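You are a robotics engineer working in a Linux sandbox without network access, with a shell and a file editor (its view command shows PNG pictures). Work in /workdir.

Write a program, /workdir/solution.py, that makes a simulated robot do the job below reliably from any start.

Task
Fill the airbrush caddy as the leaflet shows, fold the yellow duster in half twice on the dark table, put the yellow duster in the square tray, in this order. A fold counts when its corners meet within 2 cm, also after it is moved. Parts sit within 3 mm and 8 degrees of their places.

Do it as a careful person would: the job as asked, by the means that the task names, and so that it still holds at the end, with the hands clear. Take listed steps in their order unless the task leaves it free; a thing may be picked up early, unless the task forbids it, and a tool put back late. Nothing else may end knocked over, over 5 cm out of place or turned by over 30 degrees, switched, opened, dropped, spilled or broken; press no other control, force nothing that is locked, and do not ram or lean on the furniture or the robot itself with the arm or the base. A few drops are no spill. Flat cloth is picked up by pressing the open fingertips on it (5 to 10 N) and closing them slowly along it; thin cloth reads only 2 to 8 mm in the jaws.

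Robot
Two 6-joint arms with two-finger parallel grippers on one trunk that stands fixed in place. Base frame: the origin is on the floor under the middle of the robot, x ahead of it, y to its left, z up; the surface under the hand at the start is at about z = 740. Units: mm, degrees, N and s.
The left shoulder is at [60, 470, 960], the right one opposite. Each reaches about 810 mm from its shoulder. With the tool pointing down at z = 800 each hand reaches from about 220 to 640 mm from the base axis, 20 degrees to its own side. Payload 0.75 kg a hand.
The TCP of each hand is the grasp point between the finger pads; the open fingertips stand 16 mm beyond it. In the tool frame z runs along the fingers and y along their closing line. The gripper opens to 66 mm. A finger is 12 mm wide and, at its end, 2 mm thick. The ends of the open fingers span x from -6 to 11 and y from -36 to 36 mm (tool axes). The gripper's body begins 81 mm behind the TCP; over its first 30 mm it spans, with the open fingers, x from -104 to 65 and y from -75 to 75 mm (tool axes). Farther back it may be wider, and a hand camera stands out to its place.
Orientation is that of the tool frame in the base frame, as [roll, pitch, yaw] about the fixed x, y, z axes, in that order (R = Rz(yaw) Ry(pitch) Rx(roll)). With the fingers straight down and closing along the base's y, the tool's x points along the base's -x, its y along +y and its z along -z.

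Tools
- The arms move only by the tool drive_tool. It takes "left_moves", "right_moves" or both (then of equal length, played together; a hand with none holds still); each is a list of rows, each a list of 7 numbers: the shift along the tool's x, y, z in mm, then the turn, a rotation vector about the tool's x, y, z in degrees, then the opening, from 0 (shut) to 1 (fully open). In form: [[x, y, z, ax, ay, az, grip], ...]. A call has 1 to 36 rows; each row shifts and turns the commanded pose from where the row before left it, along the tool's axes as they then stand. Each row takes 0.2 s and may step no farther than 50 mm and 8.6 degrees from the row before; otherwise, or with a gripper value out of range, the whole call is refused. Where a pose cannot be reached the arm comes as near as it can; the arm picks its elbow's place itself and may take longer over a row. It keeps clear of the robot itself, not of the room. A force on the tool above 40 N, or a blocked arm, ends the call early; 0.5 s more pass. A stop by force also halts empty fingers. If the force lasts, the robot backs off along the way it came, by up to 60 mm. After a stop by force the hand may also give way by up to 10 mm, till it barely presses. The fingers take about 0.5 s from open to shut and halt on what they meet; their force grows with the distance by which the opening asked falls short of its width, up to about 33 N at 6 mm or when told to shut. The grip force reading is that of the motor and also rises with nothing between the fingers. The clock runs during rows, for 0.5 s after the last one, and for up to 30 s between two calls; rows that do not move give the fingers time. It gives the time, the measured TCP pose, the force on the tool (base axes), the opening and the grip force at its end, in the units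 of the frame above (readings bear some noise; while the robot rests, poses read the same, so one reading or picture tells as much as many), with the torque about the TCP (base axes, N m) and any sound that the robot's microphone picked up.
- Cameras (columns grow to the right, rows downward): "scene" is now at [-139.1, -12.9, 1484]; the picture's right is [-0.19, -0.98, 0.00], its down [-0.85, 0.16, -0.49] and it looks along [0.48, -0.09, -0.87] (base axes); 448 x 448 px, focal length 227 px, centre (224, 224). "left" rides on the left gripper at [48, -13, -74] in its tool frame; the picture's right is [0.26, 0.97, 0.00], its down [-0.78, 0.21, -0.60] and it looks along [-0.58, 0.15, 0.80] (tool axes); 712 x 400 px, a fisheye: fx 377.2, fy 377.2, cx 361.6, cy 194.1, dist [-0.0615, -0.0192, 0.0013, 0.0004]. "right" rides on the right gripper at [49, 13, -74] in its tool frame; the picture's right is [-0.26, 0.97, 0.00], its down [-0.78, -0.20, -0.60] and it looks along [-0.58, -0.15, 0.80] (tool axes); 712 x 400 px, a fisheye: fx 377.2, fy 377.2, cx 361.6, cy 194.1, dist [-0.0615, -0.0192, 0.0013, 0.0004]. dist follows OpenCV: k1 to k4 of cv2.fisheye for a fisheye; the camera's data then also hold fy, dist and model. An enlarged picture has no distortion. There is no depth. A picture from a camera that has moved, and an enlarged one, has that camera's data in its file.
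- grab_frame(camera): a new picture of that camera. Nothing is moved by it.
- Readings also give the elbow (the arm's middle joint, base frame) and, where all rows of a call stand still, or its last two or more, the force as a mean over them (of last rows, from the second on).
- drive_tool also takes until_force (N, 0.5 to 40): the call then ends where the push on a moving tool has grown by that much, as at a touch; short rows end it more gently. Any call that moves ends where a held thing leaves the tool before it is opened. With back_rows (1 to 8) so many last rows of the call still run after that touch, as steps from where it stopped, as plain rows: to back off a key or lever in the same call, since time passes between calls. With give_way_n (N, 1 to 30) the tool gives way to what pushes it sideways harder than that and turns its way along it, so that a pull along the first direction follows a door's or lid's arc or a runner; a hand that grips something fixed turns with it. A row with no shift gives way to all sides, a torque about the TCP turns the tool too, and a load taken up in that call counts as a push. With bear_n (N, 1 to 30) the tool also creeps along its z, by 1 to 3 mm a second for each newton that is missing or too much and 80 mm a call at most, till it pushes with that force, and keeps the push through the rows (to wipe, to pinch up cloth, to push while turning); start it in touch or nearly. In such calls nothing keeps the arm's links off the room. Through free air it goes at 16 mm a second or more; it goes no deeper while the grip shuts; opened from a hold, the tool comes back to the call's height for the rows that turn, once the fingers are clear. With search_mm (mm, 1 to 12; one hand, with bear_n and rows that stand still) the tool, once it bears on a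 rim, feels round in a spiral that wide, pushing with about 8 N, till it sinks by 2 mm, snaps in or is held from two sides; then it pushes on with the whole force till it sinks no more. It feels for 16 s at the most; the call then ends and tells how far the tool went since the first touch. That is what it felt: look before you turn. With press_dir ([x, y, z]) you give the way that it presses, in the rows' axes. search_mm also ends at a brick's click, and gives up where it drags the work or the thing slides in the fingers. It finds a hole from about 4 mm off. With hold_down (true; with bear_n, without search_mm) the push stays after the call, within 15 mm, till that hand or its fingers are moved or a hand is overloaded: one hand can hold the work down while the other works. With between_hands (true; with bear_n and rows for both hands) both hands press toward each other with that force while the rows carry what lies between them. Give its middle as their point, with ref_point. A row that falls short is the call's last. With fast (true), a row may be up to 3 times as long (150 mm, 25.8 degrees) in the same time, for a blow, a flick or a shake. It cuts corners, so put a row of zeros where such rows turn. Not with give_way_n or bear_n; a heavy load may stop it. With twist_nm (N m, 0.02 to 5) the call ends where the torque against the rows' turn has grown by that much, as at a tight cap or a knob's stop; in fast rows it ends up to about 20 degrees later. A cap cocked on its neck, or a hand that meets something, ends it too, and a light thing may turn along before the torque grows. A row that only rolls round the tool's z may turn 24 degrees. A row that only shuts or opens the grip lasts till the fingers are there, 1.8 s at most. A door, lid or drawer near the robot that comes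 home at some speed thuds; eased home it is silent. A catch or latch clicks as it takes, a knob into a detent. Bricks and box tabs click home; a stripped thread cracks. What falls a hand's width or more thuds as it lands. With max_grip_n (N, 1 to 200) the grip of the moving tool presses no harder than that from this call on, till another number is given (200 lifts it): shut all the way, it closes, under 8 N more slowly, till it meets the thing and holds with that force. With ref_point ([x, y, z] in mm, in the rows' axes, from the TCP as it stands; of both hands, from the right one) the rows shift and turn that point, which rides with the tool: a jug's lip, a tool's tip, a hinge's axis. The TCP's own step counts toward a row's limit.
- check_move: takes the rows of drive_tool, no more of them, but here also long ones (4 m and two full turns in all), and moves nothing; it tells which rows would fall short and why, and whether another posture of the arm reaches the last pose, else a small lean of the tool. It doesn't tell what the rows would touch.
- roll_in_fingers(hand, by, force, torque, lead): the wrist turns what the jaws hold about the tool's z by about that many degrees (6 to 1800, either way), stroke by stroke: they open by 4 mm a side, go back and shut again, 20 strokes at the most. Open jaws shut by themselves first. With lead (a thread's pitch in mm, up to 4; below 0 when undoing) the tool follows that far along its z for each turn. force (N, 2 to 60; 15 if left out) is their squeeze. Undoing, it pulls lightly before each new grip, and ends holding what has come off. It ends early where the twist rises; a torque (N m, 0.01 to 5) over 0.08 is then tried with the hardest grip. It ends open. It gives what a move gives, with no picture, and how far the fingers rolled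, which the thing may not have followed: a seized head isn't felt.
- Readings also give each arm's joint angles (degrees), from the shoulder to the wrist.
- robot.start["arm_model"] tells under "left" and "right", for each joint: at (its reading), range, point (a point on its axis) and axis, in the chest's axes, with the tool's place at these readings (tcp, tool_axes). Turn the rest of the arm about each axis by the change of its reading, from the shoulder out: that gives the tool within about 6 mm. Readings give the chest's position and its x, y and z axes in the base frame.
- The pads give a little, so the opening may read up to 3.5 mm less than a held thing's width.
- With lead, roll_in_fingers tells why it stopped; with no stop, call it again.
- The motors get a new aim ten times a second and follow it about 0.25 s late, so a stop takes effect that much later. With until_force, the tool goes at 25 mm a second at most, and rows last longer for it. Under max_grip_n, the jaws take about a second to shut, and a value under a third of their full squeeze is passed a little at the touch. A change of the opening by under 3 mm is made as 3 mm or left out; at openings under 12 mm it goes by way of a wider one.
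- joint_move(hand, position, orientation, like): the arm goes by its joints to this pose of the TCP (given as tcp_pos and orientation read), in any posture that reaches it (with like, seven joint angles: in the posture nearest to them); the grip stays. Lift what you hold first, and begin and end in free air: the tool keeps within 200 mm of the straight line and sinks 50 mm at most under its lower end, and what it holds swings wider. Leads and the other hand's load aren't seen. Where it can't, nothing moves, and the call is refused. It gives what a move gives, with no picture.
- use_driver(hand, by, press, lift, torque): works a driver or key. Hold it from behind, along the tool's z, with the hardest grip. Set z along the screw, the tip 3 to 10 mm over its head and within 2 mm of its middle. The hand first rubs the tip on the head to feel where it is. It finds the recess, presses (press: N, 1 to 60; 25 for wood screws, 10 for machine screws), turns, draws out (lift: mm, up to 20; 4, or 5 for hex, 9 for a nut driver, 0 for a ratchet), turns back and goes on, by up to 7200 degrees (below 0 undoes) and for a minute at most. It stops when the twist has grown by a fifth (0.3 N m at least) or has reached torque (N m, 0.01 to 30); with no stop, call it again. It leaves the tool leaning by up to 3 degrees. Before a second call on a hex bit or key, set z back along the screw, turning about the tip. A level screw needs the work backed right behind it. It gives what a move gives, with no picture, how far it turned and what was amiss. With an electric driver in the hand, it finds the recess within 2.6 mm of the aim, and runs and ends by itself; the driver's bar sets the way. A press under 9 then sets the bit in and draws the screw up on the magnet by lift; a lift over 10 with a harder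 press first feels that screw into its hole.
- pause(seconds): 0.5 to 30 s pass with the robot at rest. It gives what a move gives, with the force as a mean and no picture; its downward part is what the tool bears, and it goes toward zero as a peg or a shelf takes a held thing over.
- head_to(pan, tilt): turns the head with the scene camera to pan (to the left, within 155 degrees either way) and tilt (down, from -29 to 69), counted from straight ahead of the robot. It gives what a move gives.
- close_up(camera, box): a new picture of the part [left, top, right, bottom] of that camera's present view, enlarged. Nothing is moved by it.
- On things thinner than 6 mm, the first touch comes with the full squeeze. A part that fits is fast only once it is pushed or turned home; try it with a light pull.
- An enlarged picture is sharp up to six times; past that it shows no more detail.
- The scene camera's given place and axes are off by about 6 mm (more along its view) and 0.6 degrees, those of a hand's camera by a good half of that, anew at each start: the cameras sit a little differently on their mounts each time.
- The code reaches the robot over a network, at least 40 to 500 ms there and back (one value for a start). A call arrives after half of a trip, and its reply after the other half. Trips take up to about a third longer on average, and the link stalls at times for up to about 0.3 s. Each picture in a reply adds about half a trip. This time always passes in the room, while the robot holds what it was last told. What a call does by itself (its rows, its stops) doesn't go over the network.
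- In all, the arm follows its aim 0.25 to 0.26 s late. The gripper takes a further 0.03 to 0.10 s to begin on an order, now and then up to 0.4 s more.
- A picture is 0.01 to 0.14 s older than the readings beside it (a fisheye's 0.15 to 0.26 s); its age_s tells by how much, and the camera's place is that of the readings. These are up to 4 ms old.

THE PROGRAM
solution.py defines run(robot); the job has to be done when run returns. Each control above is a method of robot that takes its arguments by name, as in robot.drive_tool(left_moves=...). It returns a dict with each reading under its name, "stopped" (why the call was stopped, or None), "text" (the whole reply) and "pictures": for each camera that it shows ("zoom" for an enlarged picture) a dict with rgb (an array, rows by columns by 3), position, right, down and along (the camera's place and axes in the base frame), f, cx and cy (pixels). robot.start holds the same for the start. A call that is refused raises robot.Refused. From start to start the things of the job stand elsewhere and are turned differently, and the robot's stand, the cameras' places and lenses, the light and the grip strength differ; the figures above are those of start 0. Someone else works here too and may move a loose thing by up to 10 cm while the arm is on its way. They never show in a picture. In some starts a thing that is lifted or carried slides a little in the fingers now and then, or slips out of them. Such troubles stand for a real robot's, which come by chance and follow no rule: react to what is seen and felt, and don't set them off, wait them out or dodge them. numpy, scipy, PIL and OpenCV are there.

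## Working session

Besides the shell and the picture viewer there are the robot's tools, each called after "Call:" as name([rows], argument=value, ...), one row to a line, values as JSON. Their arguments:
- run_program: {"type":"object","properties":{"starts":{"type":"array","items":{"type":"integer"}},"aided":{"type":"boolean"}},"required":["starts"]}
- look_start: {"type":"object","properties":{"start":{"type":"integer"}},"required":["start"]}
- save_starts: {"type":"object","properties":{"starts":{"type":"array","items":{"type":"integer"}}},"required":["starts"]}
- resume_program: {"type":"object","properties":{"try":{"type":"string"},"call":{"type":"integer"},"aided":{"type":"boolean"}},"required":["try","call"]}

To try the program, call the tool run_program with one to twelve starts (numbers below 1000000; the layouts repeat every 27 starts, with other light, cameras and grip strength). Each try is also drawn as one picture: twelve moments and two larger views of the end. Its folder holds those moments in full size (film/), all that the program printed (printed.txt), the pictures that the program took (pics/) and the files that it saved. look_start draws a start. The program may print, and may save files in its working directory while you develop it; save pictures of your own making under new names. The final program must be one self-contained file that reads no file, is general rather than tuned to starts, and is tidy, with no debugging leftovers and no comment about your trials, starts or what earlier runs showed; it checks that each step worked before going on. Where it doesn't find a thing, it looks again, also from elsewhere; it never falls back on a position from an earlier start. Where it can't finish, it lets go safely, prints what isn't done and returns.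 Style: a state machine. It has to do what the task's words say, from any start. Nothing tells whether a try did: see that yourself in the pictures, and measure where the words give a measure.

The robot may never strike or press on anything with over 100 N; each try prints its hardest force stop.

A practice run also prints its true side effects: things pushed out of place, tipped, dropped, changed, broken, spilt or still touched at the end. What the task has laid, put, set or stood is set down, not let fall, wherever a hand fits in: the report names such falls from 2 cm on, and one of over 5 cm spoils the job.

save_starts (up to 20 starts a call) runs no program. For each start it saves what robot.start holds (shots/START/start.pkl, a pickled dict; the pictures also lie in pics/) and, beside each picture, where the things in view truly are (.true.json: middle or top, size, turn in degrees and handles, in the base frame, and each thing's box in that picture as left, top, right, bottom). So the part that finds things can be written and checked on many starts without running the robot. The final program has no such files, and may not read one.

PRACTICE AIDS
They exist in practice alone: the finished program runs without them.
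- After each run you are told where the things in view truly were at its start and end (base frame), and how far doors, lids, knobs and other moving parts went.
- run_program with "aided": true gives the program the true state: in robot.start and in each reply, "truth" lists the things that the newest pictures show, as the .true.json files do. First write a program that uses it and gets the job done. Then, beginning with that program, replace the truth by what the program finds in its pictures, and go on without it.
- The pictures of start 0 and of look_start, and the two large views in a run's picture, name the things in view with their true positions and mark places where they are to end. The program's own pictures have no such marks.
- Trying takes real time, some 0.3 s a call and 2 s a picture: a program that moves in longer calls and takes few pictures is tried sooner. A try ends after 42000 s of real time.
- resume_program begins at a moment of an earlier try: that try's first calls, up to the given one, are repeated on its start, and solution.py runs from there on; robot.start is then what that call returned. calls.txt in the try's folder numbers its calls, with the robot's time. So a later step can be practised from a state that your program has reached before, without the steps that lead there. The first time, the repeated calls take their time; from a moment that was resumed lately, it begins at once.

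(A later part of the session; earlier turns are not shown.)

```bash
cd /workdir; cat dev/drv/util.py dev/hooks.py dev/ov.py; cat runs/016_start255/notes.txt | cut -c1-260 | head -120
```

```text
def dump(rgb, tag):
    _state['n'] += 1; os.makedirs('ov', exist_ok=True); name = f"{_state['calls']:03d}_{_state['n']:03d}"
    im = rgb[:, :, ::-1].copy(); cv2.putText(im, name + ' ' + tag, (5, 22), 0, .6, (0, 255, 0), 2); cv2.imwrite(f'ov/{name}_c_{tag.replace(" ", "_")}.jpg', im)
def tell(r, tag):
    d = truth_things(r).get('yellow duster')
    if d:
        c = np.array(d['own_corners'])
        note('TRUTH', tag, str(c.astype(int).tolist()), d.get('lies_open'), d.get('top_z'), 'pairs', norm(c[0] - c[3]), norm(c[1] - c[2]), 'all', norm(c[:, None] - c).max())
def handsnap(arm, tag, points=None):
    v = arm.look(frame_at(carry(arm.T, (0, 0, 16)), 55) if points is None else points); dump(v.rgb, tag); return v
def cloth_look(job, tag):
    view = job.look_over(job.world.duster.middle - 100 * Y); tell(_last[0], tag)
    pickle.dump(dict(rgb=view.rgb, f=view.f, centre=view.centre, T=view.T, balance=view.balance), open(f'{tag}.pkl', 'wb'))
    job.world.duster = d = Cloth(view); note('cloth', d.corners[:, :2].ravel(), d.area, d.whole)
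    dump(job.head.glance(frame_at(d.middle, 140)).rgb, tag); return view
_last = [None]; _job = [None]; _call2 = Link.call
def _keep(self, c, **k):
    _last[0] = r = _call2(self, c, **k); return r
Link.call = _keep
def snap(job, tag, half=160):
    dump(job.head.glance(frame_at((job.world.tray.middle if 'tray' in _state else job.world.duster.middle) + 40 * Z - 20 * X, half)).rgb, tag); tell(_last[0], tag)
def wall(tag): note('WALL', tag, time.strftime('%H:%M:%S'))
def clear_duster(robot):
    wall('start'); job = Job(robot); job.survey(); d = job.world.duster
    hull = cv2.convexHull(np.float32(d.outline[:, :2]))
    on = [n for n, p in job.world.parts.items() if cv2.pointPolygonTest(hull, tuple(map(float, p.middle[:2])), True) > -38]
    note('ON', str(on))
    Job.waiting = property(lambda self: [n for n in self.PARTS if n in on and n not in self.placed and self.failures[n] < 4])
    job.run(job.fill); cloth_look(job, 'cleared')
    job.alone(job.arms[0]); calibrate_over_duster(job.world, job.arms[0], 2); job.alone(job.arms[1])
    return job

def quiet(f):
    import traceback
    try: f()
    except Exception as e: note('CRASH', traceback.format_exc()[-700:])
Job.finish = lambda self: None


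# ======================================================== dev hooks
import pickle, time, os
np.set_printoptions(linewidth=200, suppress=True, precision=2)
_LOG = []
_state = {'n': 0, 'calls': 0, 'pics': 0, 't': 0}
def note(*a):
    with open('notes.txt', 'a') as f:
        print(f"[{_state['calls']} {_state['t']:.0f}s]", *[np.round(x, 2) if isinstance(x, (np.ndarray, float, list)) else x for x in a], file=f)
def _overlay(view, thing, T, others, tag):
    im = (255 * (view.rgb[:, :, ::-1] / 255) ** .75).astype('u1').copy()
    for TT, col in ((thing.T, (255, 255, 0)), (T, (255, 0, 255))):
        p, _ = view.outline(thing.at(TT), others)
        for u, v in view.project(carry(TT, p))[::1 if TT is T else 3] - .5: cv2.circle(im, (int(u * 16), int(v * 16)), 18, col, -1, cv2.LINE_AA, 4)
    _state['n'] += 1; os.makedirs('ov', exist_ok=True); name = f"{_state['calls']:03d}_{_state['n']:03d}"
    cv2.putText(im, name + ' ' + tag, (5, 22), 0, .7, (0, 255, 0), 2); cv2.imwrite(f'ov/{name}.jpg', im)
_search = search
def search(thing, view, doubt, others=()):
    f = _search(thing, view, doubt, others)
    note('  search', thing.name, twist_between(thing.T, f.T), round(f.found, 2), f.count)
    _overlay(view, thing, f.T, others, f'{thing.name} {f.found:.2f}')
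    return f
_call = Link.call
def _logged(self, control, **k):
    r = _call(self, control, **k); _state['calls'] += 1; _state['t'] = r.get('time_s', _state['t'])
    if r.get('stopped'): note('STOPPED', r['stopped'])
    if control == 'drive_tool' and ('reach' in r['text'] or 'short' in r['text'] or 'heard' in r['text'] or 'sound' in r['text']): note('TEXT', r['text'][:300].replace('\n', ' '))
    with open('calls.pkl', 'ab') as f: pickle.dump((control, k, dict(r)), f)
    return r
Link.call = _logged
def truth_things(reply):
    t = reply.get('truth') or []
    return {x['name']: x for x in (t['things'] if isinstance(t, dict) else t)}

_find = Finder.find
def _find_logged(self, names):
    t0 = time.process_time(); found = _find(self, names); v = self.view
    _state['n'] += 1; name = f"{_state['calls']:03d}_{_state['n']:03d}"; os.makedirs('ov', exist_ok=True)
    pickle.dump(dict(rgb=v.rgb, f=v.f, centre=v.centre, T=v.T, balance=v.balance, hand=v.hand and (v.hand.shape.half * 2 - 1, v.hand.T), caddy=self.world.caddy.T,
                     parts={n: p.T for n, p in self.world.parts.items()}, names=names), open(f'ov/{name}.pkl', 'wb'))
    im = (255 * (v.rgb[:, :, ::-1] / 255) ** .75).astype('u1').copy()
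    for t in found.values():
        for u, w in v.project(carry(t.T, v.outline(t)[0])) - .5: cv2.circle(im, (int(u * 16), int(w * 16)), 14, (255, 0, 255), -1, cv2.LINE_AA, 4)
        rival = max([m for m, o in self.all if o.name == t.name and (norm(o.middle - t.middle) > 8 or angle(o.T[:3, 2], t.T[:3, 2]) > 30)] + [0])
        if len(names) < 3 or not t.plain or t.merit < .9 or rival > t.merit - .1:
            note('  found', t.name, t.middle, t.T[:3, 2], round(t.merit, 2), np.array(t.why), 'rival', round(rival, 2))
    cv2.putText(im, name + ' find', (5, 22), 0, .7, (0, 255, 0), 2); cv2.imwrite(f'ov/{name}.jpg', im)
    note('FIND', len(found), 'of', len(names), str([n for n in names if n not in found]), round(time.process_time() - t0), 's')
    return found
Finder.find = _find_logged
def _freeze(o):
    for k in ('AIRBRUSH', 'CADDY', 'BOARD', 'TRAY'):
        if o is globals()[k]: return ('@', k)
    for k in KIT:
        if o is KIT[k][0]: return ('@kit', k)
    if isinstance(o, (Link, Planner)): return ('@' + type(o).__name__,)
    if globals().get(type(o).__name__) is type(o) and hasattr(o, '__dict__') and not isinstance(o, dict): return ('@obj', type(o).__name__, _freeze(o.__dict__))
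    if type(o) is dict: return {k: _freeze(v) for k, v in o.items()}
    if type(o) is list: return [_freeze(v) for v in o]
    return o
def _thaw(o, link):
    if type(o) is tuple and o and isinstance(o[0], str) and o[0][0] == '@':
        if o[0] == '@': return globals()[o[1]]
        if o[0] == '@kit': return KIT[o[1]][0]
        if o[0] == '@Link': return link
        if o[0] == '@Planner': return None
        x = object.__new__(globals()[o[1]]); x.__dict__.update(_thaw(o[2], link)); return x
    if type(o) is dict: return {k: _thaw(v, link) for k, v in o.items()}
    if type(o) is list: return [_thaw(v, link) for v in o]
    return o
def save_job(job, tag):
    os.makedirs('jobs', exist_ok=True); pickle.dump((_freeze(job), dict(_state)), open(f"jobs/{_state['calls']}.pkl", 'wb')); note('STATE', tag)
def load_job(robot, path):
    frozen, state = pickle.load(open(path, 'rb')); link = Link(robot); job = _thaw(frozen, link); _state.update(state)
    job.world.__dict__.pop('floors', 0); job.world.set_caddy(job.world.caddy.T); job.planner = Planner(job.world, job.arms); return job
import sys,glob,cv2,numpy as np
# usage: ov.py size run:pattern ...
size=int(sys.argv[1]); ims=[]
for a in sys.argv[2:]:
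    r,pats=a.split(':')
    for p in pats.split(','):
        for f in sorted(glob.glob(f'/workdir/runs/{r}/ov/{p}*.jpg')): ims.append(cv2.resize(cv2.imread(f),(size,size),interpolation=cv2.INTER_AREA))
cols=min(len(ims),2000//size); ims+=[ims[0]*0]*(-len(ims)%cols)
cv2.imwrite('/workdir/dev/a.png',np.vstack([np.hstack(ims[i:i+cols]) for i in range(0,len(ims),cols)]))
[0 0s] P {'two': 'drape_two', 'opening2': 60, 'seed': 50, 'inset2': 35, 'opening': 46, 'inset': 40, 'opening3': 46}
[0 0s] WALL start 16:05:23
[9 5s] caddy match 0.7528831
[9 5s]   found airbrush [330.64 278.98 756.29] [0.01 0.01 1.  ] 1.11 [0.77 0.54 0.03] rival 1.0
[9 5s] FIND 12 of 12 [] 30 s
[9 5s] ON ['moisture trap', 'small colour cup']
[9 5s] STATE fill
[9 5s] PLAN moisture trap left True 0.47 21.0 [ 0.1   0.1  -0.99] [555.76 304.35 759.  ] [ 46.78  63.41  38.47  -8.59  78.58 -81.44] [18.56 51.88 57.56 -0.18 78.56 -1.22]
[11 40s]   search fingertips [-1.06  2.72  4.61 -0.32 -0.1  -0.05] 0.99 154
[12 40s]   search caddy [ 0.29 -3.19  3.02 -0.38 -1.31 -1.9 ] 1.0 891
[12 40s] calibrate left 1 True [ 4.97 -0.04 -0.02] [-0.37  0.55 -0.56  0.    1.3   1.4 ]
[14 48s]   search caddy [-0.09 -1.55 -0.27 -0.23 -0.01 -0.17] 0.99 806
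[14 48s] calibrate left 2 True [ 5.07 -0.04 -0.02] [-0.42  0.53 -0.63 -0.08  1.51  1.45]
[17 58s]   search caddy [1.44 1.82 0.83 0.39 0.14 0.19] 0.99 824
[17 58s] calibrate left 3 True [ 5.18 -0.04 -0.02] [-0.27  0.29 -0.08 -0.09  1.09  1.65]
[19 62s]   search moisture trap [ 0.43  1.23 -0.7  -0.04  1.08  0.51] 0.81 163
[19 62s]   merit 1.31 [0.81 0.72 0.01] [ 4.68 -0.04 -0.02]
[24 67s]   search moisture trap [-0.01  0.2   0.2  -0.11  0.09  0.29] 0.85 161
[24 67s]   merit 1.3 [0.86 0.64 0.01] [ 4.58 -0.04 -0.02]
[28 73s] at grasp 3.87 [ 0.79 -0.48 -1.2 ]
[29 75s] closed 19.7 21.0 18.0
[31 82s]   search caddy [ 0.2   0.25  0.02  0.04 -0.2   0.04] 0.88 446
[31 82s]   search moisture trap [ 0.28  0.6   0.03  1.13 -0.53 -0.04] 0.92 137
[31 82s] in hand [-0.06  0.66 -0.04 -1.23 -0.12 -0.15] 0.92 19.7
[33 84s]   search caddy [-0.22  0.19  0.02 -0.1   0.01  0.04] 0.9 443
[33 84s]   search moisture trap [-0.01  0.    0.05 -0.01  0.01 -0.  ] 0.89 137
[33 84s] in hand [ 0.01  0.   -0.05  0.01  0.    0.  ] 0.89 19.7
[37 90s] over hole [ 1.54 -0.66  0.43]
[38 91s] entered 7.23 [-1.03  0.69 -7.23] [ 1.6 -1.1  2.1]
[39 93s] bottom 0.38 [-1.41  0.79 -0.38] [ 0.1 -0.9  1.8]
[42 97s]   search moisture trap [ 0.76 -0.68 -0.06 -0.13  0.29  1.49] 0.88 129
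[42 97s]   merit 1.05 [0.78 0.69 0.31] [ 5.08 -0.04 -0.02]
[42 97s] RESULT moisture trap 1.0 0.3
[42 97s] STATE fill
[42 97s] PLAN small colour cup left True 2.25 17.0 [ 0.09 -0.1  -0.99] [555.64 344.35 759.  ] [47.91 63.05 40.81  0.44 66.92 -4.06] [ 12.86  38.41  85.72   4.95  47.42 -31.81]
[44 102s]   search small colour cup [-0.24  0.96  0.88 -0.69 -0.01 -0.  ] 0.76 104
[44 102s]   merit 1.21 [0.69 0.84 0.01] [ 4.73 -0.04 -0.02]
[46 104s]   search small colour cup [ 0.15  0.43 -0.17  0.34  0.02 -0.  ] 0.87 102
[46 104s]   merit 1.23 [0.75 0.7  0.01] [ 4.68 -0.04 -0.02]
[48 108s] at grasp 1.88 [ 0.42  0.1  -0.79]
[49 110s] closed 15.9 17.0 19.2
[51 114s]   search caddy [-0.2   0.97  0.31 -0.1  -0.1  -0.05] 0.98 615
[51 114s]   search small colour cup [ 0.36 -0.02  0.01  0.85 -0.5   0.  ] 0.9 88
[51 114s] in hand [-0.29  0.21  0.03 -0.97  0.16  0.14] 0.9 15.9
[53 116s]   search caddy [-0.06  0.22 -0.35  0.08  0.01  0.06] 0.98 581
[53 116s]   search small colour cup [-0.05 -0.01 -0.01  0.    0.06 -0.  ] 0.87 88
[53 116s] in hand [ 0.03 -0.04  0.    0.04  0.05 -0.01] 0.87 15.9
[57 122s] over hole [ 0.85 -0.03 -0.7 ]
[58 124s] entered 6.37 [-0.18 -0.11 -6.37] [ 0.3 -0.2  2.4]
[59 125s] bottom -0.24 [-0.19 -0.35  0.24] [-1.   0.1  5.1]
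[62 129s]   search small colour cup [ 0.04  0.32  0.11 -0.24  0.35  0.  ] 0.92 71
[62 129s]   merit 1.24 [0.78 0.84 0.1 ] [ 4.88 -0.04 -0.02]
[62 129s] RESULT small colour cup 0.4 0.4
[62 129s] STATE fill
[62 129s] STATE <lambda>
[70 135s] TRUTH cleared [[555, -160, 741], [559, 101, 741], [296, 108, 741], [292, -153, 741]] 1.0 742.0 pairs 263.09 263.09 all 372.7
[70 135s] cloth [ 291.64 -153.35  553.35 -160.36  557.37   97.34  296.65  105.36] 66785.0 True
[73 142s]   search duster [ 2.19  1.17  0.64 -0.13 -0.17 -0.05] 0.98 172
[75 146s]   search duster [ 2.77  1.1   0.81 -0.1   0.05 -0.  ] 0.99 132
[78 158s]   search fingertips [-5.81  1.39  4.23 -0.11 -0.15 -0.41] 0.99 151
[79 158s]   search caddy [-4.3   4.96  2.85 -0.79 -1.99  1.86] 0.87 859
[79 158s] calibrate right 1 True [ 5.04 -0.04 -0.04] [-0.57 -0.    0.    1.36  0.33  1.13]
[81 166s]   search caddy [ 0.67  0.39  0.85  0.03 -0.02  0.04] 0.87 819
[81 166s] calibrate right 2 True [ 5.06 -0.04 -0.04] [-0.53  0.09 -0.24  1.31  0.41  1.23]
[83 170s]   search caddy [-0.48  2.57  0.13  0.2   0.13 -0.04] 0.91 905
[83 170s] calibrate right 3 True [ 4.99 -0.04 -0.04] [-0.41  0.03 -0.18  1.37  0.57  1.24]
[85 174s]   search duster [ 0.49  0.31  2.2  -0.03  0.07  0.  ] 0.98 176
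[87 178s]   search duster [ 1.61 -1.06  0.65 -0.08  0.1   0.11] 1.0 138
[87 178s] WALL cloth 16:16:44
[95 185s] TRUTH flat [[555, -160, 741], [559, 101, 741], [296, 108, 741], [292, -153, 741]] 1.0 742.0 pairs 263.09 263.09 all 372.7
[95 185s] cloth [ 291.64 -153.35  553.35 -160.36  557.37   97.34  296.65  105.36] 66797.0 True
[96 185s] tray match 1.0 [ 422. -300.  740.]
[96 185s]   search tray [-1.26  3.25  0.12 -0.08  0.03  0.14] 0.93 124
[96 185s] STATE flat
[98 194s] approach left [426.35  62.24 739.33] [425.51  62.17 748.19] [[4. 0.]
 [0. 0.]] [ 47.47  50.05  67.93   3.28  57.73 -47.73]
[100 202s] approach right [ 423.23 -117.76  739.  ] [ 424.03 -117.75  748.02] [[4. 0.]
 [0. 0.]] [ 44.44  44.83  78.63  -1.61  56.03 134.53]
[101 204s] press [424.04  62.35 738.92  -1.1    2.6   10.2 ] [ 424.   -117.66  739.92   -1.5    -4.1    11.4 ]
[102 215s] closed [422.65  60.3  738.9    1.8   -2.9   10.1    2.2   13.4 ] [ 421.8  -115.09  739.91   -2.2    -1.7    10.8     7.5    14.7 ]
[103 217s] through [4. 0. 0. 0.] [-3.24  2.38 -8.16  2.2 ] [-1.68 -0.86 -5.31  1.9 ]
[104 217s] TRUTH eased [[526, -162, 741], [535, 99, 741], [316, 108, 741], [336, -150, 741]] 0.82 764.0 pairs 190.38 219.18 all 342.05
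[106 231s] through [12. -4. 24. 28.] [-0.37 -0.19 -1.73  2.2 ] [-0.69 -0.86 -3.12  2.  ]
[107 231s] TRUTH turned [[556, 92, 764], [301, 110, 743], [275, 99, 761], [530, 79, 741]] 0.12 877.0 pairs 37.07 33.48 all 281.1
[108 236s] through [ 12. -16.  24.  16.] [1.57 0.62 0.55 2.2 ] [-2.12  5.85  1.08  2.  ]
[109 236s] TRUTH laid [[546, 63, 741], [292, 77, 741], [270, 48, 741], [505, 24, 741]] 0.48 766.0 pairs 56.59 36.4 all 276.41
[111 246s] through [ 12. -16.  24.  16.] [-1.99  2.68 -8.35 22.2 ] [-3.03 -3.38 -9.14 21.9 ]
[120 259s] TRUTH half [[547, 65, 741], [293, 80, 741], [270, 51, 741], [505, 23, 741]] 0.53 760.0 pairs 59.4 37.01 all 277.35
[120 259s] cloth [282.56 -59.23 546.46 -53.19 544.46  61.19 292.58  77.27] 32189.0 True
[121 259s] STATE half
[121 259s] WALL half 16:25:26
[123 268s] approach left [417.01  32.62 739.96] [417.27  32.89 749.16] [[ 12.   0.]
 [-24.   0.]] [ 47.54  48.56  71.84  10.58  50.04 128.56]
[125 276s] approach right [415.44 -47.61 740.89] [414.87 -47.35 750.61] [[ 12.   0.]
 [-24.   0.]] [ 43.81  43.83  84.74  26.85  37.33 112.83]
[127 279s] press [415.75 -46.54 743.02  -1.8    0.4   11.6 ]
[128 289s] closed [416.45 -47.33 742.95   0.6   -0.4   11.2    4.9    6.3 ]
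[129 293s] through [-24.   0.] [-3.14 -2.81 -8.65  4.2 ]
[132 293s] TRUTH seeded [[547, 24, 741], [294, 43, 741], [278, 9, 741], [489, 10, 741]] 0.46 800.0 pairs 59.67 37.58 all 269.42
[133 295s] press [416.56  33.86 741.33  -0.3    1.7   11.9 ]
[134 303s] closed [414.73  32.86 741.26  -1.6    2.7   11.4    6.8   24.2 ]
[135 305s] through [12.  0.] [-2.77  4.27 -7.12  6.7 ]
[138 305s] TRUTH eased [[514, 50, 741], [320, 57, 741], [296, 24, 741], [470, 18, 741]] 0.39 803.0 pairs 54.41 40.8 all 219.54
[139 310s] through [ 12.   0. -24.   0.] [-1.33 -0.57 -1.02  6.7 ] [-1.62 -1.64 -2.34  4.2 ]
[140 310s] TRUTH risen [[491, 69, 761], [457, 59, 770], [442, 53, 741], [459, 44, 769]] 0.16 884.0 pairs 41.39 33.2 all 55.29
[141 315s] through [ 12.   0. -24.   0.] [ 0.52 -0.6   0.36  6.8 ] [1.67 1.24 1.96 4.3 ]
[142 315s] TRUTH laid [[432, 68, 742], [413, 45, 741], [422, 52, 741], [412, 43, 748]] 0.22 778.0 pairs 32.57 11.4 all 32.57
[144 329s] through [ 12.   0. -24.   0.] [-0.36  1.   -1.63 21.8 ] [-1.86 -2.01 -5.63 22.3 ]
[153 343s] TRUTH quarter [[437, 66, 741], [416, 44, 741], [424, 51, 741], [412, 40, 748]] 0.24 769.0 pairs 36.74 10.63 all 36.74
[153 343s] cloth [331.7  -59.4  446.39 -49.31 436.35  62.35 316.64  63.34] 14919.5 True
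[154 343s] STATE quarter
[154 343s] WALL quarter 16:38:11
[158 354s] approach right [344.72 -44.29 739.31] [344.75 -45.76 750.53] [[-4. 10.]] [55.12 40.06 88.74  3.15 40.65 90.25]
[160 354s] TRUTH before [[439, 66, 741], [417, 44, 741], [425, 52, 741], [412, 40, 748]] 0.25 766.0 pairs 38.13 11.31 all 38.13
[161 356s] press [345.32 -44.52 744.62  -0.7   -1.8   15.3 ]
[162 360s] closed [359.18 -29.3  743.18  -4.2   -6.4   11.8    4.3   18.2 ]
[163 362s] through [-4. 10.] [-0.92 -3.13 -6.65  4.1 ]
[165 362s] TRUTH eased [[433, 68, 747], [411, 52, 742], [416, 61, 741], [406, 47, 748]] 0.21 776.0 pairs 34.22 10.34 all 34.22
[166 368s] through [-4.  4.] [-1.19 -0.11 -4.13  4.1 ]
[167 368s] TRUTH over tray [[535, -161, 753], [502, -179, 741], [521, -172, 743], [507, -184, 751]] 0.21 816.0 pairs 36.29 20.35 all 39.46
```

```bash
cd /workdir/dev; python ov.py 400 016_start255:*_c_; for s in 39 66 93 120 147 174 201 228 255; do echo == $s; grep -E "TRUTH (eased|half|quarter|stowed)|closed \[" ../runs/016_start$s/notes.txt | cut -c1-200; done
```

```text
== 39
[109 215s] closed [430.11  46.63 738.98   0.9   -1.8    9.6    1.9   31.  ] [ 427.17 -107.93  739.95    2.3     3.2    12.      1.9    30.8 ]
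[111 217s] TRUTH eased [[522, -164, 741], [544, 95, 741], [310, 108, 741], [313, -152, 741]] 0.88 765.0 pairs 209.34 234.36 all 344.86
[127 254s] TRUTH half [[557, 32, 742], [301, 78, 741], [296, 59, 741], [543, 32, 741]] 0.48 775.0 pairs 14.04 19.65 all 262.39
[141 281s] closed [321.48  46.81 740.97   0.1   -0.8    2.9    6.5    0.  ] [307.37 -39.44 742.81   2.     1.3    1.4    6.6    0.5 ]
[145 283s] TRUTH eased [[552, 40, 742], [314, 74, 762], [292, 53, 746], [545, 27, 741]] 0.49 771.0 pairs 14.8 34.37 all 260.36
[165 317s] TRUTH quarter [[499, 61, 741], [473, 47, 745], [452, 30, 746], [495, 47, 741]] 0.3 763.0 pairs 14.56 27.04 all 56.52
[172 330s] closed [392.97 -67.46 741.45  -3.7   -5.6   11.8    3.3   28.9 ]
[175 332s] TRUTH eased [[501, 67, 742], [472, 51, 745], [452, 38, 746], [498, 53, 741]] 0.29 773.0 pairs 14.35 23.87 all 57.08
[189 351s] TRUTH stowed [[477, -198, 764], [459, -222, 748], [442, -231, 749], [476, -200, 745]] 0.31 766.0 pairs 19.13 19.26 all 50.39
== 66
[107 221s] closed [420.29  66.15 740.03  -3.1    3.1   11.     7.2   14.2 ] [423.57 -90.7  739.87  -3.7   -2.6   12.     4.8    3.  ]
[109 223s] TRUTH eased [[528, -163, 741], [537, 97, 741], [319, 112, 741], [305, -148, 741]] 0.87 766.0 pairs 223.5 218.52 all 345.41
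[125 261s] TRUTH half [[557, 42, 741], [306, 74, 741], [270, 46, 741], [524, 15, 741]] 0.5 756.0 pairs 42.64 45.61 all 287.03
[139 296s] closed [287.27  33.2  742.45   1.8   -1.1   13.3    0.    19.  ] [294.49 -26.2  744.     0.1   -1.8   11.6   10.3   16.9 ]
== 93
[100 198s] closed [426.65  45.5  739.53  -1.5    2.1    8.6    2.    29.  ] [ 422.59 -112.27  740.06   -3.8    -1.8     8.8     2.     28.7 ]
[102 200s] TRUTH eased [[540, -159, 741], [539, 102, 741], [306, 102, 741], [311, -159, 741]] 0.92 765.0 pairs 229.0 233.0 all 350.54
[118 236s] TRUTH half [[540, 77, 743], [280, 78, 741], [275, 50, 742], [533, 67, 741]] 0.52 762.0 pairs 12.37 28.46 all 266.37
[132 269s] closed [298.28  49.43 741.33  -2.9    1.4    7.     3.5   12.  ] [298.18 -37.25 743.35  -3.2   -2.7    9.1    2.3   11.6 ]
[136 270s] TRUTH eased [[538, 75, 743], [294, 77, 751], [277, 40, 742], [532, 64, 741]] 0.5 765.0 pairs 12.69 41.7 all 263.34
[153 300s] TRUTH quarter [[484, 89, 743], [449, 83, 747], [422, 34, 744], [480, 76, 741]] 0.3 774.0 pairs 13.75 56.03 all 82.89
[162 316s] closed [410.98 -43.4  741.89  -1.2   -2.7    9.     3.1   21.1 ]
[165 318s] TRUTH eased [[489, 90, 743], [455, 84, 747], [426, 37, 744], [486, 78, 741]] 0.28 775.0 pairs 12.53 55.31 all 82.33
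[179 341s] TRUTH stowed [[500, -222, 747], [465, -217, 751], [442, -259, 748], [495, -227, 745]] 0.3 769.0 pairs 7.35 47.98 all 68.8
== 120
[124 263s] closed [426.19  45.91 739.86   2.4   -2.6    2.5    4.1    0.2 ] [ 421.74 -109.01  740.02   -2.9    -2.1     2.4     4.1     0.3 ]
[126 265s] TRUTH eased [[529, -158, 741], [532, 102, 741], [328, 118, 741], [296, -140, 741]] 0.87 775.0 pairs 233.69 204.63 all 341.43
[145 304s] TRUTH half [[541, 65, 745], [302, 77, 741], [267, 57, 741], [519, 30, 741]] 0.49 763.0 pairs 41.53 40.31 all 274.15
[159 337s] closed [294.66  28.66 742.37  -3.3    2.     9.1    3.8    3.8 ] [301.47 -31.4  743.84  -3.2    0.1   10.8    3.8    6.3 ]
[163 339s] TRUTH eased [[541, 68, 744], [298, 68, 750], [296, 49, 757], [520, 33, 741]] 0.46 769.0 pairs 40.93 20.35 all 246.08
[167 353s] TRUTH half down [[338, 12, 741], [452, 49, 783], [462, 52, 848], [290, 15, 741]] 0.34 859.0 pairs 48.09 65.83 all 205.92
[182 386s] TRUTH quarter [[327, 6, 741], [409, 10, 750], [329, 11, 746], [275, 20, 741]] 0.3 768.0 pairs 53.85 80.11 all 134.67
[189 399s] closed [412.38 -92.66 741.77   6.5    3.5   10.4    4.6   21.8 ]
[192 401s] TRUTH eased [[324, 10, 741], [409, 6, 750], [325, 12, 747], [273, 25, 741]] 0.29 772.0 pairs 53.16 84.27 all 137.62
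[206 419s] TRUTH stowed [[348, -207, 745], [476, -244, 755], [390, -233, 752], [346, -202, 747]] 0.29 771.0 pairs 5.74 86.75 all 136.85
== 147
[101 208s] closed [431.6   52.97 739.54  -1.4   -0.2    7.3    2.1   19.  ] [ 428.72 -107.11  740.33    2.1     0.7     7.9     2.1    15.7 ]
[103 210s] TRUTH eased [[543, -153, 741], [540, 107, 741], [308, 106, 741], [314, -153, 741]] 0.9 771.0 pairs 229.0 232.0 all 349.72
[119 247s] TRUTH half [[541, 73, 743], [281, 71, 741], [281, 49, 741], [534, 64, 741]] 0.51 761.0 pairs 11.58 22.0 all 261.11
[131 273s] closed [301.64  43.43 741.85  -0.5   -0.8    0.7   14.1    0.  ] [304.16 -45.02 742.72   0.5    2.7    1.6   11.5    0.1 ]
[135 275s] TRUTH eased [[527, 67, 742], [293, 67, 772], [270, 42, 745], [521, 56, 741]] 0.48 779.0 pairs 12.57 43.39 all 258.23
[139 287s] TRUTH half down [[314, 51, 741], [455, 73, 848], [405, 22, 798], [309, -8, 741]] 0.33 854.0 pairs 59.21 87.18 all 198.31
[156 317s] TRUTH quarter [[321, 49, 741], [338, 20, 746], [384, -13, 742], [298, -8, 741]] 0.29 781.0 pairs 61.47 56.75 all 88.4
[163 332s] closed [ 391.18 -101.38  741.58    1.5    -0.2    10.5     4.     33.4 ]
[166 334s] TRUTH eased [[322, 52, 741], [350, 3, 748], [392, -28, 742], [300, -11, 741]] 0.29 780.0 pairs 66.73 52.55 all 106.31
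[180 356s] TRUTH stowed [[335, -193, 764], [395, -237, 750], [426, -260, 746], [286, -288, 753]] 0.33 782.0 pairs 107.46 38.81 all 142.94
== 174
[103 215s] closed [422.58  57.21 740.51   2.3   -3.3    1.6    4.3    0.6 ] [417.41 -95.48 739.77  -2.2   -3.     1.7    4.3    0.  ]
[105 217s] TRUTH eased [[510, -165, 741], [533, 95, 741], [327, 113, 741], [308, -145, 741]] 0.82 775.0 pairs 202.99 206.78 all 332.83
[124 257s] TRUTH half [[556, 31, 741], [303, 75, 742], [291, 69, 741], [531, -6, 741]] 0.47 762.0 pairs 44.65 13.45 all 267.71
[136 289s] closed [318.33  34.62 742.4   -3.8    2.7    8.5    2.3   32.7 ] [311.78   4.86 745.41  -4.7   -3.    10.5    2.7    8.4 ]
[140 291s] TRUTH eased [[566, 30, 741], [325, 66, 767], [323, 49, 765], [540, -8, 741]] 0.45 769.0 pairs 46.04 17.23 all 245.06
[144 308s] TRUTH half down [[395, 94, 741], [482, 40, 840], [482, 24, 841], [329, 37, 748]] 0.3 841.0 pairs 87.49 16.03 all 179.52
[159 336s] TRUTH quarter [[376, 94, 741], [388, 63, 760], [386, 54, 758], [309, 27, 749]] 0.27 773.0 pairs 95.09 9.43 all 95.09
[167 358s] closed [427.55 -35.99 741.23  -4.9   -8.6    7.4    3.9    5.8 ]
[170 360s] TRUTH eased [[380, 95, 741], [393, 59, 760], [390, 52, 756], [305, 31, 750]] 0.26 774.0 pairs 99.01 8.6 all 99.01
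[184 392s] TRUTH stowed [[324, -200, 763], [400, -252, 749], [393, -265, 754], [319, -276, 762]] 0.27 785.0 pairs 76.17 15.59 all 95.22
== 201
[110 271s] closed [435.79  36.14 739.42  -0.9    1.3    7.4    2.6   14.7 ] [ 428.85 -119.36  740.05   -3.3    -1.2     8.1     2.6    23.4 ]
[112 273s] TRUTH eased [[528, -157, 741], [526, 103, 741], [314, 108, 741], [316, -152, 741]] 0.83 777.0 pairs 212.06 212.06 all 340.62
[128 315s] TRUTH half [[558, 33, 742], [302, 85, 743], [292, 88, 742], [549, 52, 741]] 0.52 764.0 pairs 21.05 10.49 all 271.63
[136 350s] closed [431.29  41.49 740.25   0.1   -2.4    1.3    3.4   18.7 ] [412.94 -49.27 742.06   0.7    0.4    1.8    4.6    7.6 ]
[140 352s] TRUTH eased [[534, 31, 741], [326, 80, 743], [321, 89, 742], [522, 57, 741]] 0.43 774.0 pairs 28.64 10.34 all 220.76
[157 393s] TRUTH quarter [[452, 37, 741], [415, 54, 741], [430, 60, 741], [440, 66, 742]] 0.27 773.0 pairs 31.4 16.16 all 40.72
[164 414s] closed [335.2  -31.69 742.63  -2.6   -3.7    8.9    2.4   17.8 ]
[167 416s] TRUTH eased [[448, 45, 744], [427, 68, 741], [442, 74, 741], [451, 75, 742]] 0.25 773.0 pairs 30.22 16.16 all 31.29
[181 444s] TRUTH stowed [[495, -260, 750], [411, -186, 777], [422, -178, 783], [492, -232, 748]] 0.32 783.0 pairs 28.23 14.87 all 115.16
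== 228
[109 233s] closed [426.18  67.13 739.53   1.2   -2.    11.5    1.9   20.9 ] [ 422.85 -111.61  739.74    0.7     1.7    13.1     4.      5.6 ]
[111 235s] TRUTH eased [[540, -159, 741], [541, 102, 741], [310, 104, 741], [311, -156, 741]] 0.92 764.0 pairs 229.02 231.01 all 349.38
[127 273s] TRUTH half [[545, 70, 742], [284, 72, 741], [280, 61, 741], [540, 62, 741]] 0.53 754.0 pairs 9.49 11.7 all 265.15
[138 304s] closed [412.67 -43.57 742.25  -0.6    0.5   12.2    8.8   16.1 ]
[144 316s] closed [412.87  46.56 742.54   1.3   -1.7   11.4    3.8   26.7 ]
[148 318s] TRUTH eased [[514, 66, 742], [318, 74, 742], [308, 68, 741], [511, 57, 741]] 0.41 787.0 pairs 9.54 11.7 all 206.01
[163 348s] TRUTH quarter [[434, 65, 742], [405, 75, 741], [431, 67, 741], [432, 56, 743]] 0.27 766.0 pairs 9.27 27.2 all 33.08
[172 365s] closed [322.43 -41.17 742.28   4.6    6.4    0.3   14.2    2.3 ]
[175 367s] TRUTH eased [[420, 49, 745], [396, 62, 741], [419, 55, 742], [420, 40, 746]] 0.24 773.0 pairs 9.06 24.06 all 32.94
[190 393s] TRUTH stowed [[453, -262, 753], [385, -228, 745], [425, -246, 745], [431, -258, 750]] 0.23 787.0 pairs 22.56 43.86 all 76.45
== 255
[102 215s] closed [422.65  60.3  738.9    1.8   -2.9   10.1    2.2   13.4 ] [ 421.8  -115.09  739.91   -2.2    -1.7    10.8     7.5    14.7 ]
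[104 217s] TRUTH eased [[526, -162, 741], [535, 99, 741], [316, 108, 741], [336, -150, 741]] 0.82 764.0 pairs 190.38 219.18 all 342.05
[120 259s] TRUTH half [[547, 65, 741], [293, 80, 741], [270, 51, 741], [505, 23, 741]] 0.53 760.0 pairs 59.4 37.01 all 277.35
[128 289s] closed [416.45 -47.33 742.95   0.6   -0.4   11.2    4.9    6.3 ]
[134 303s] closed [414.73  32.86 741.26  -1.6    2.7   11.4    6.8   24.2 ]
[138 305s] TRUTH eased [[514, 50, 741], [320, 57, 741], [296, 24, 741], [470, 18, 741]] 0.39 803.0 pairs 54.41 40.8 all 219.54
[153 343s] TRUTH quarter [[437, 66, 741], [416, 44, 741], [424, 51, 741], [412, 40, 748]] 0.24 769.0 pairs 36.74 10.63 all 36.74
[162 360s] closed [359.18 -29.3  743.18  -4.2   -6.4   11.8    4.3   18.2 ]
[165 362s] TRUTH eased [[433, 68, 747], [411, 52, 742], [416, 61, 741], [406, 47, 748]] 0.21 776.0 pairs 34.22 10.34 all 34.22
[179 391s] TRUTH stowed [[490, -255, 745], [460, -252, 745], [493, -269, 746], [471, -237, 745]] 0.27 770.0 pairs 26.17 37.13 all 38.85
```

View /workdir/dev/a.png

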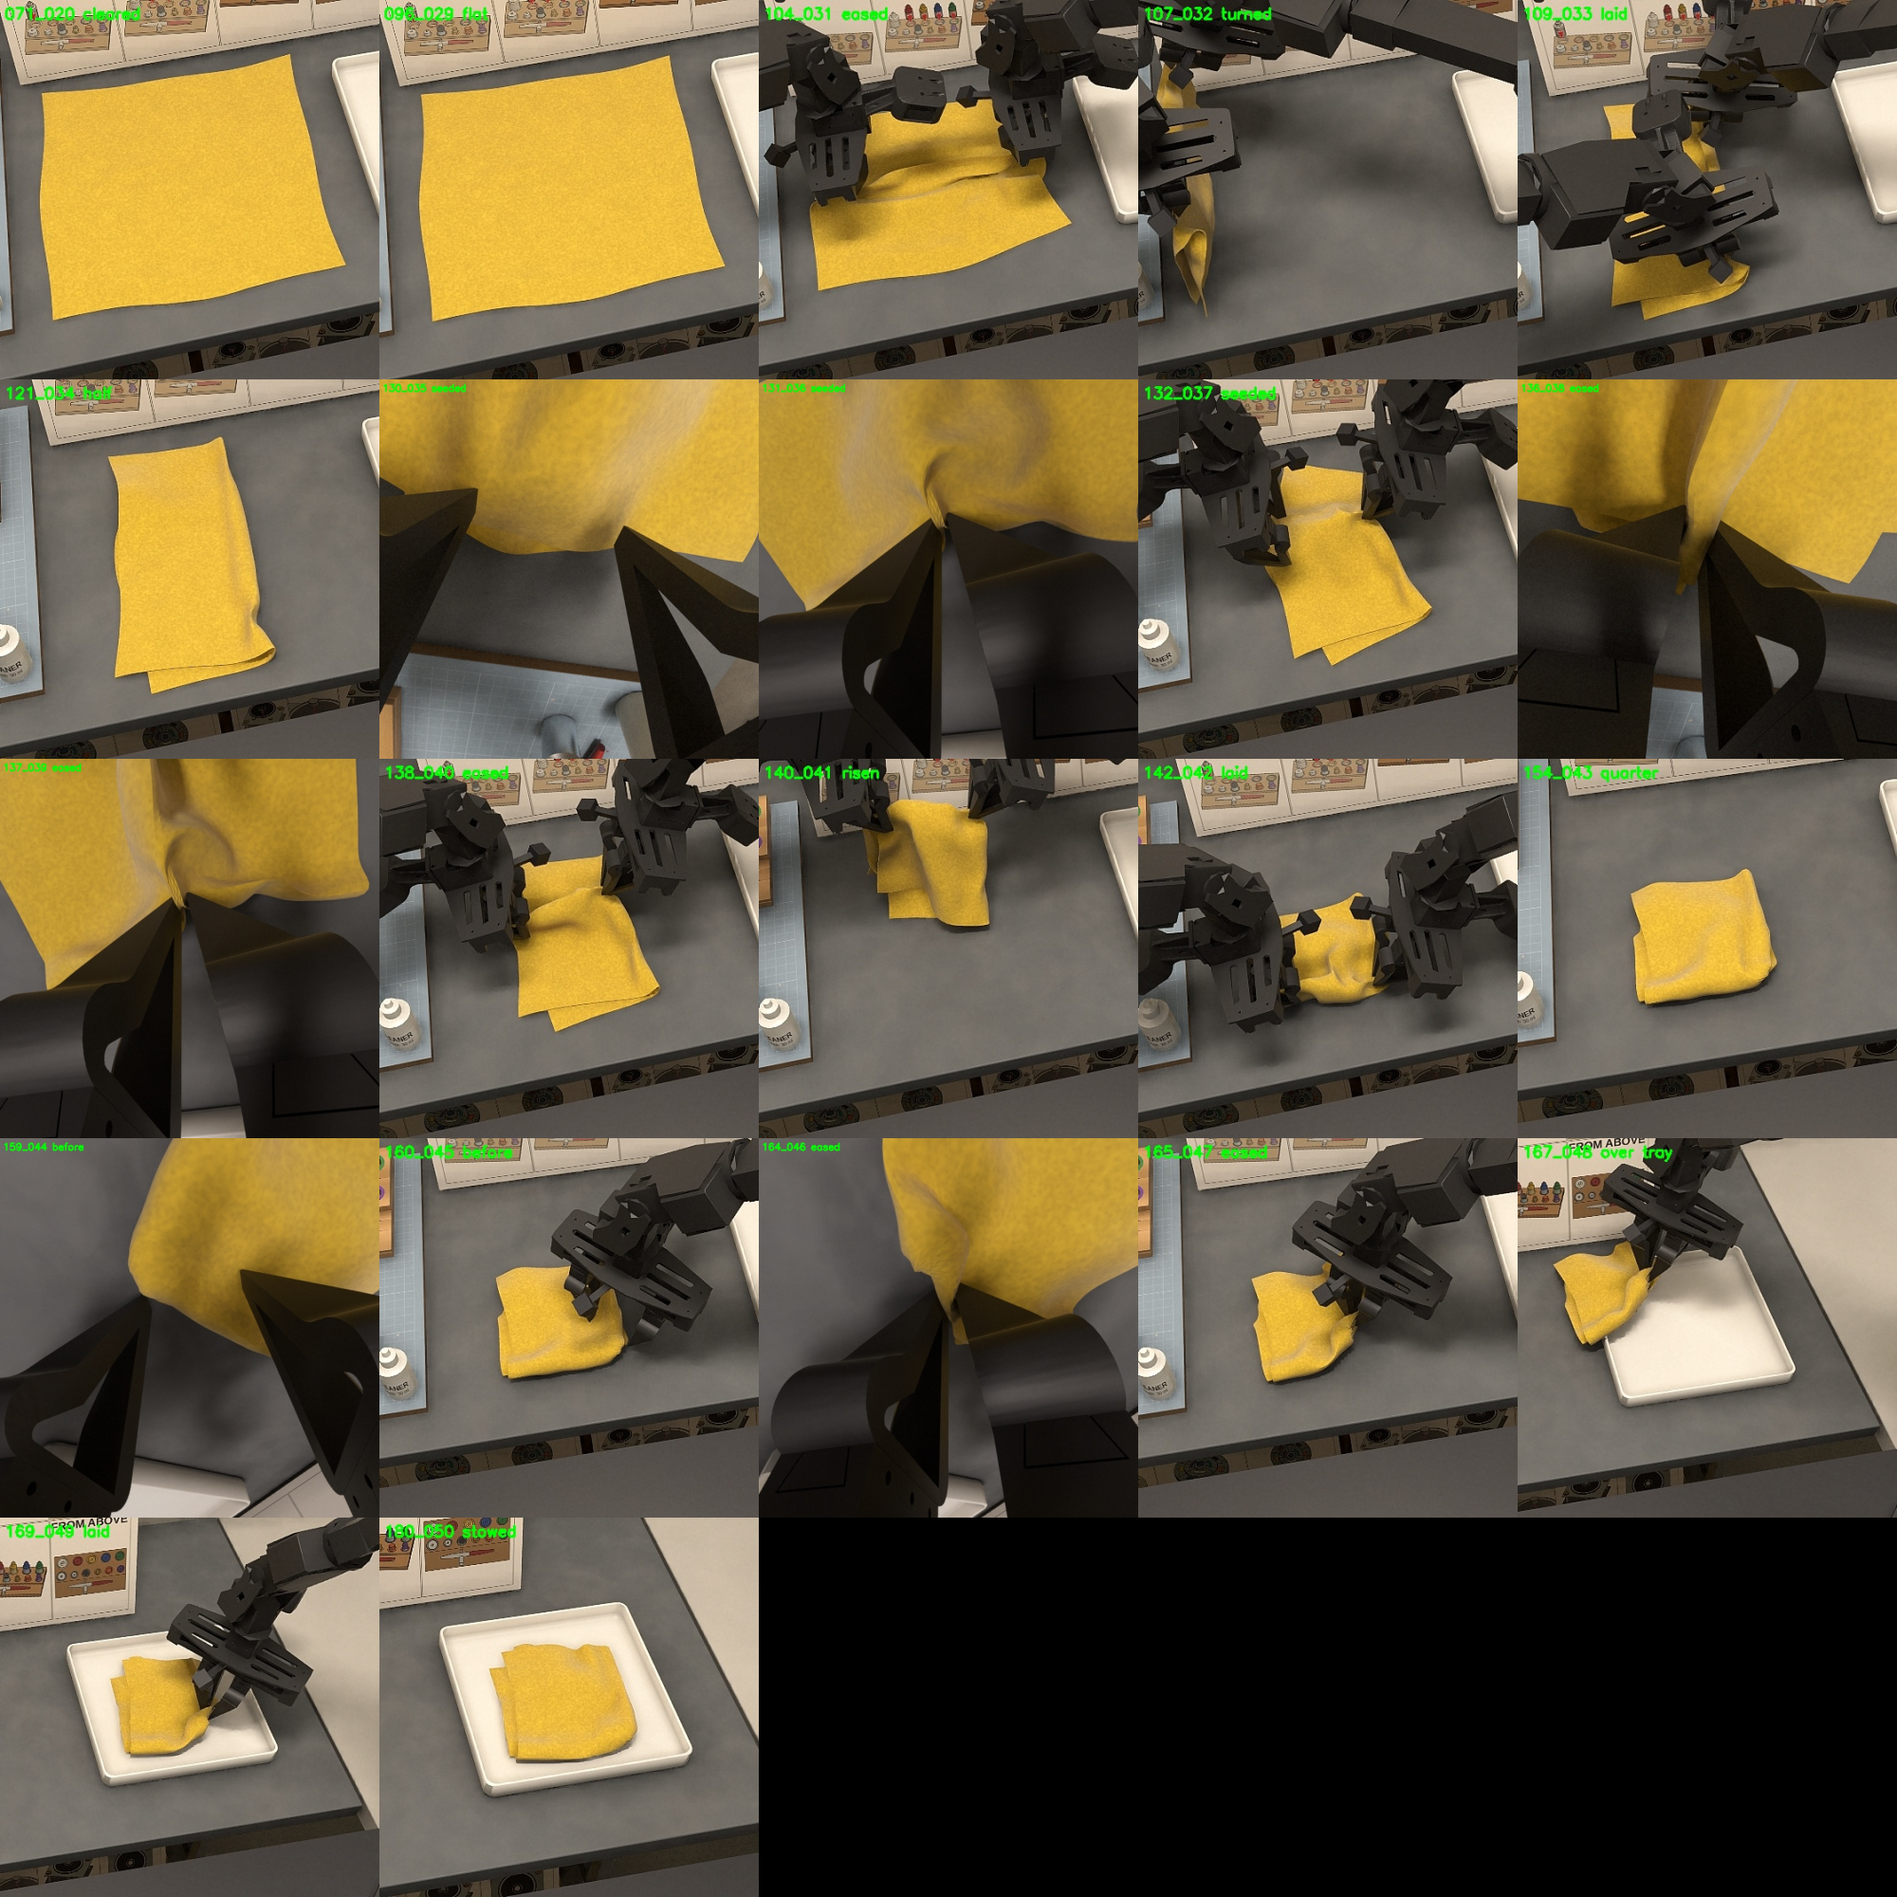

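```bash
cd /workdir/dev; python ov.py 330 016_start228:*_c_eased,*_c_half,*_c_risen,*_c_quarter,*_c_over,*_c_stowed 016_start201:*_c_eased,*_c_half,*_c_risen,*_c_quarter,*_c_over,*_c_stowed 016_start39:*_c_half,*_c_over,*_c_quarter,*_c_stowed
```

```text
(no output)
```

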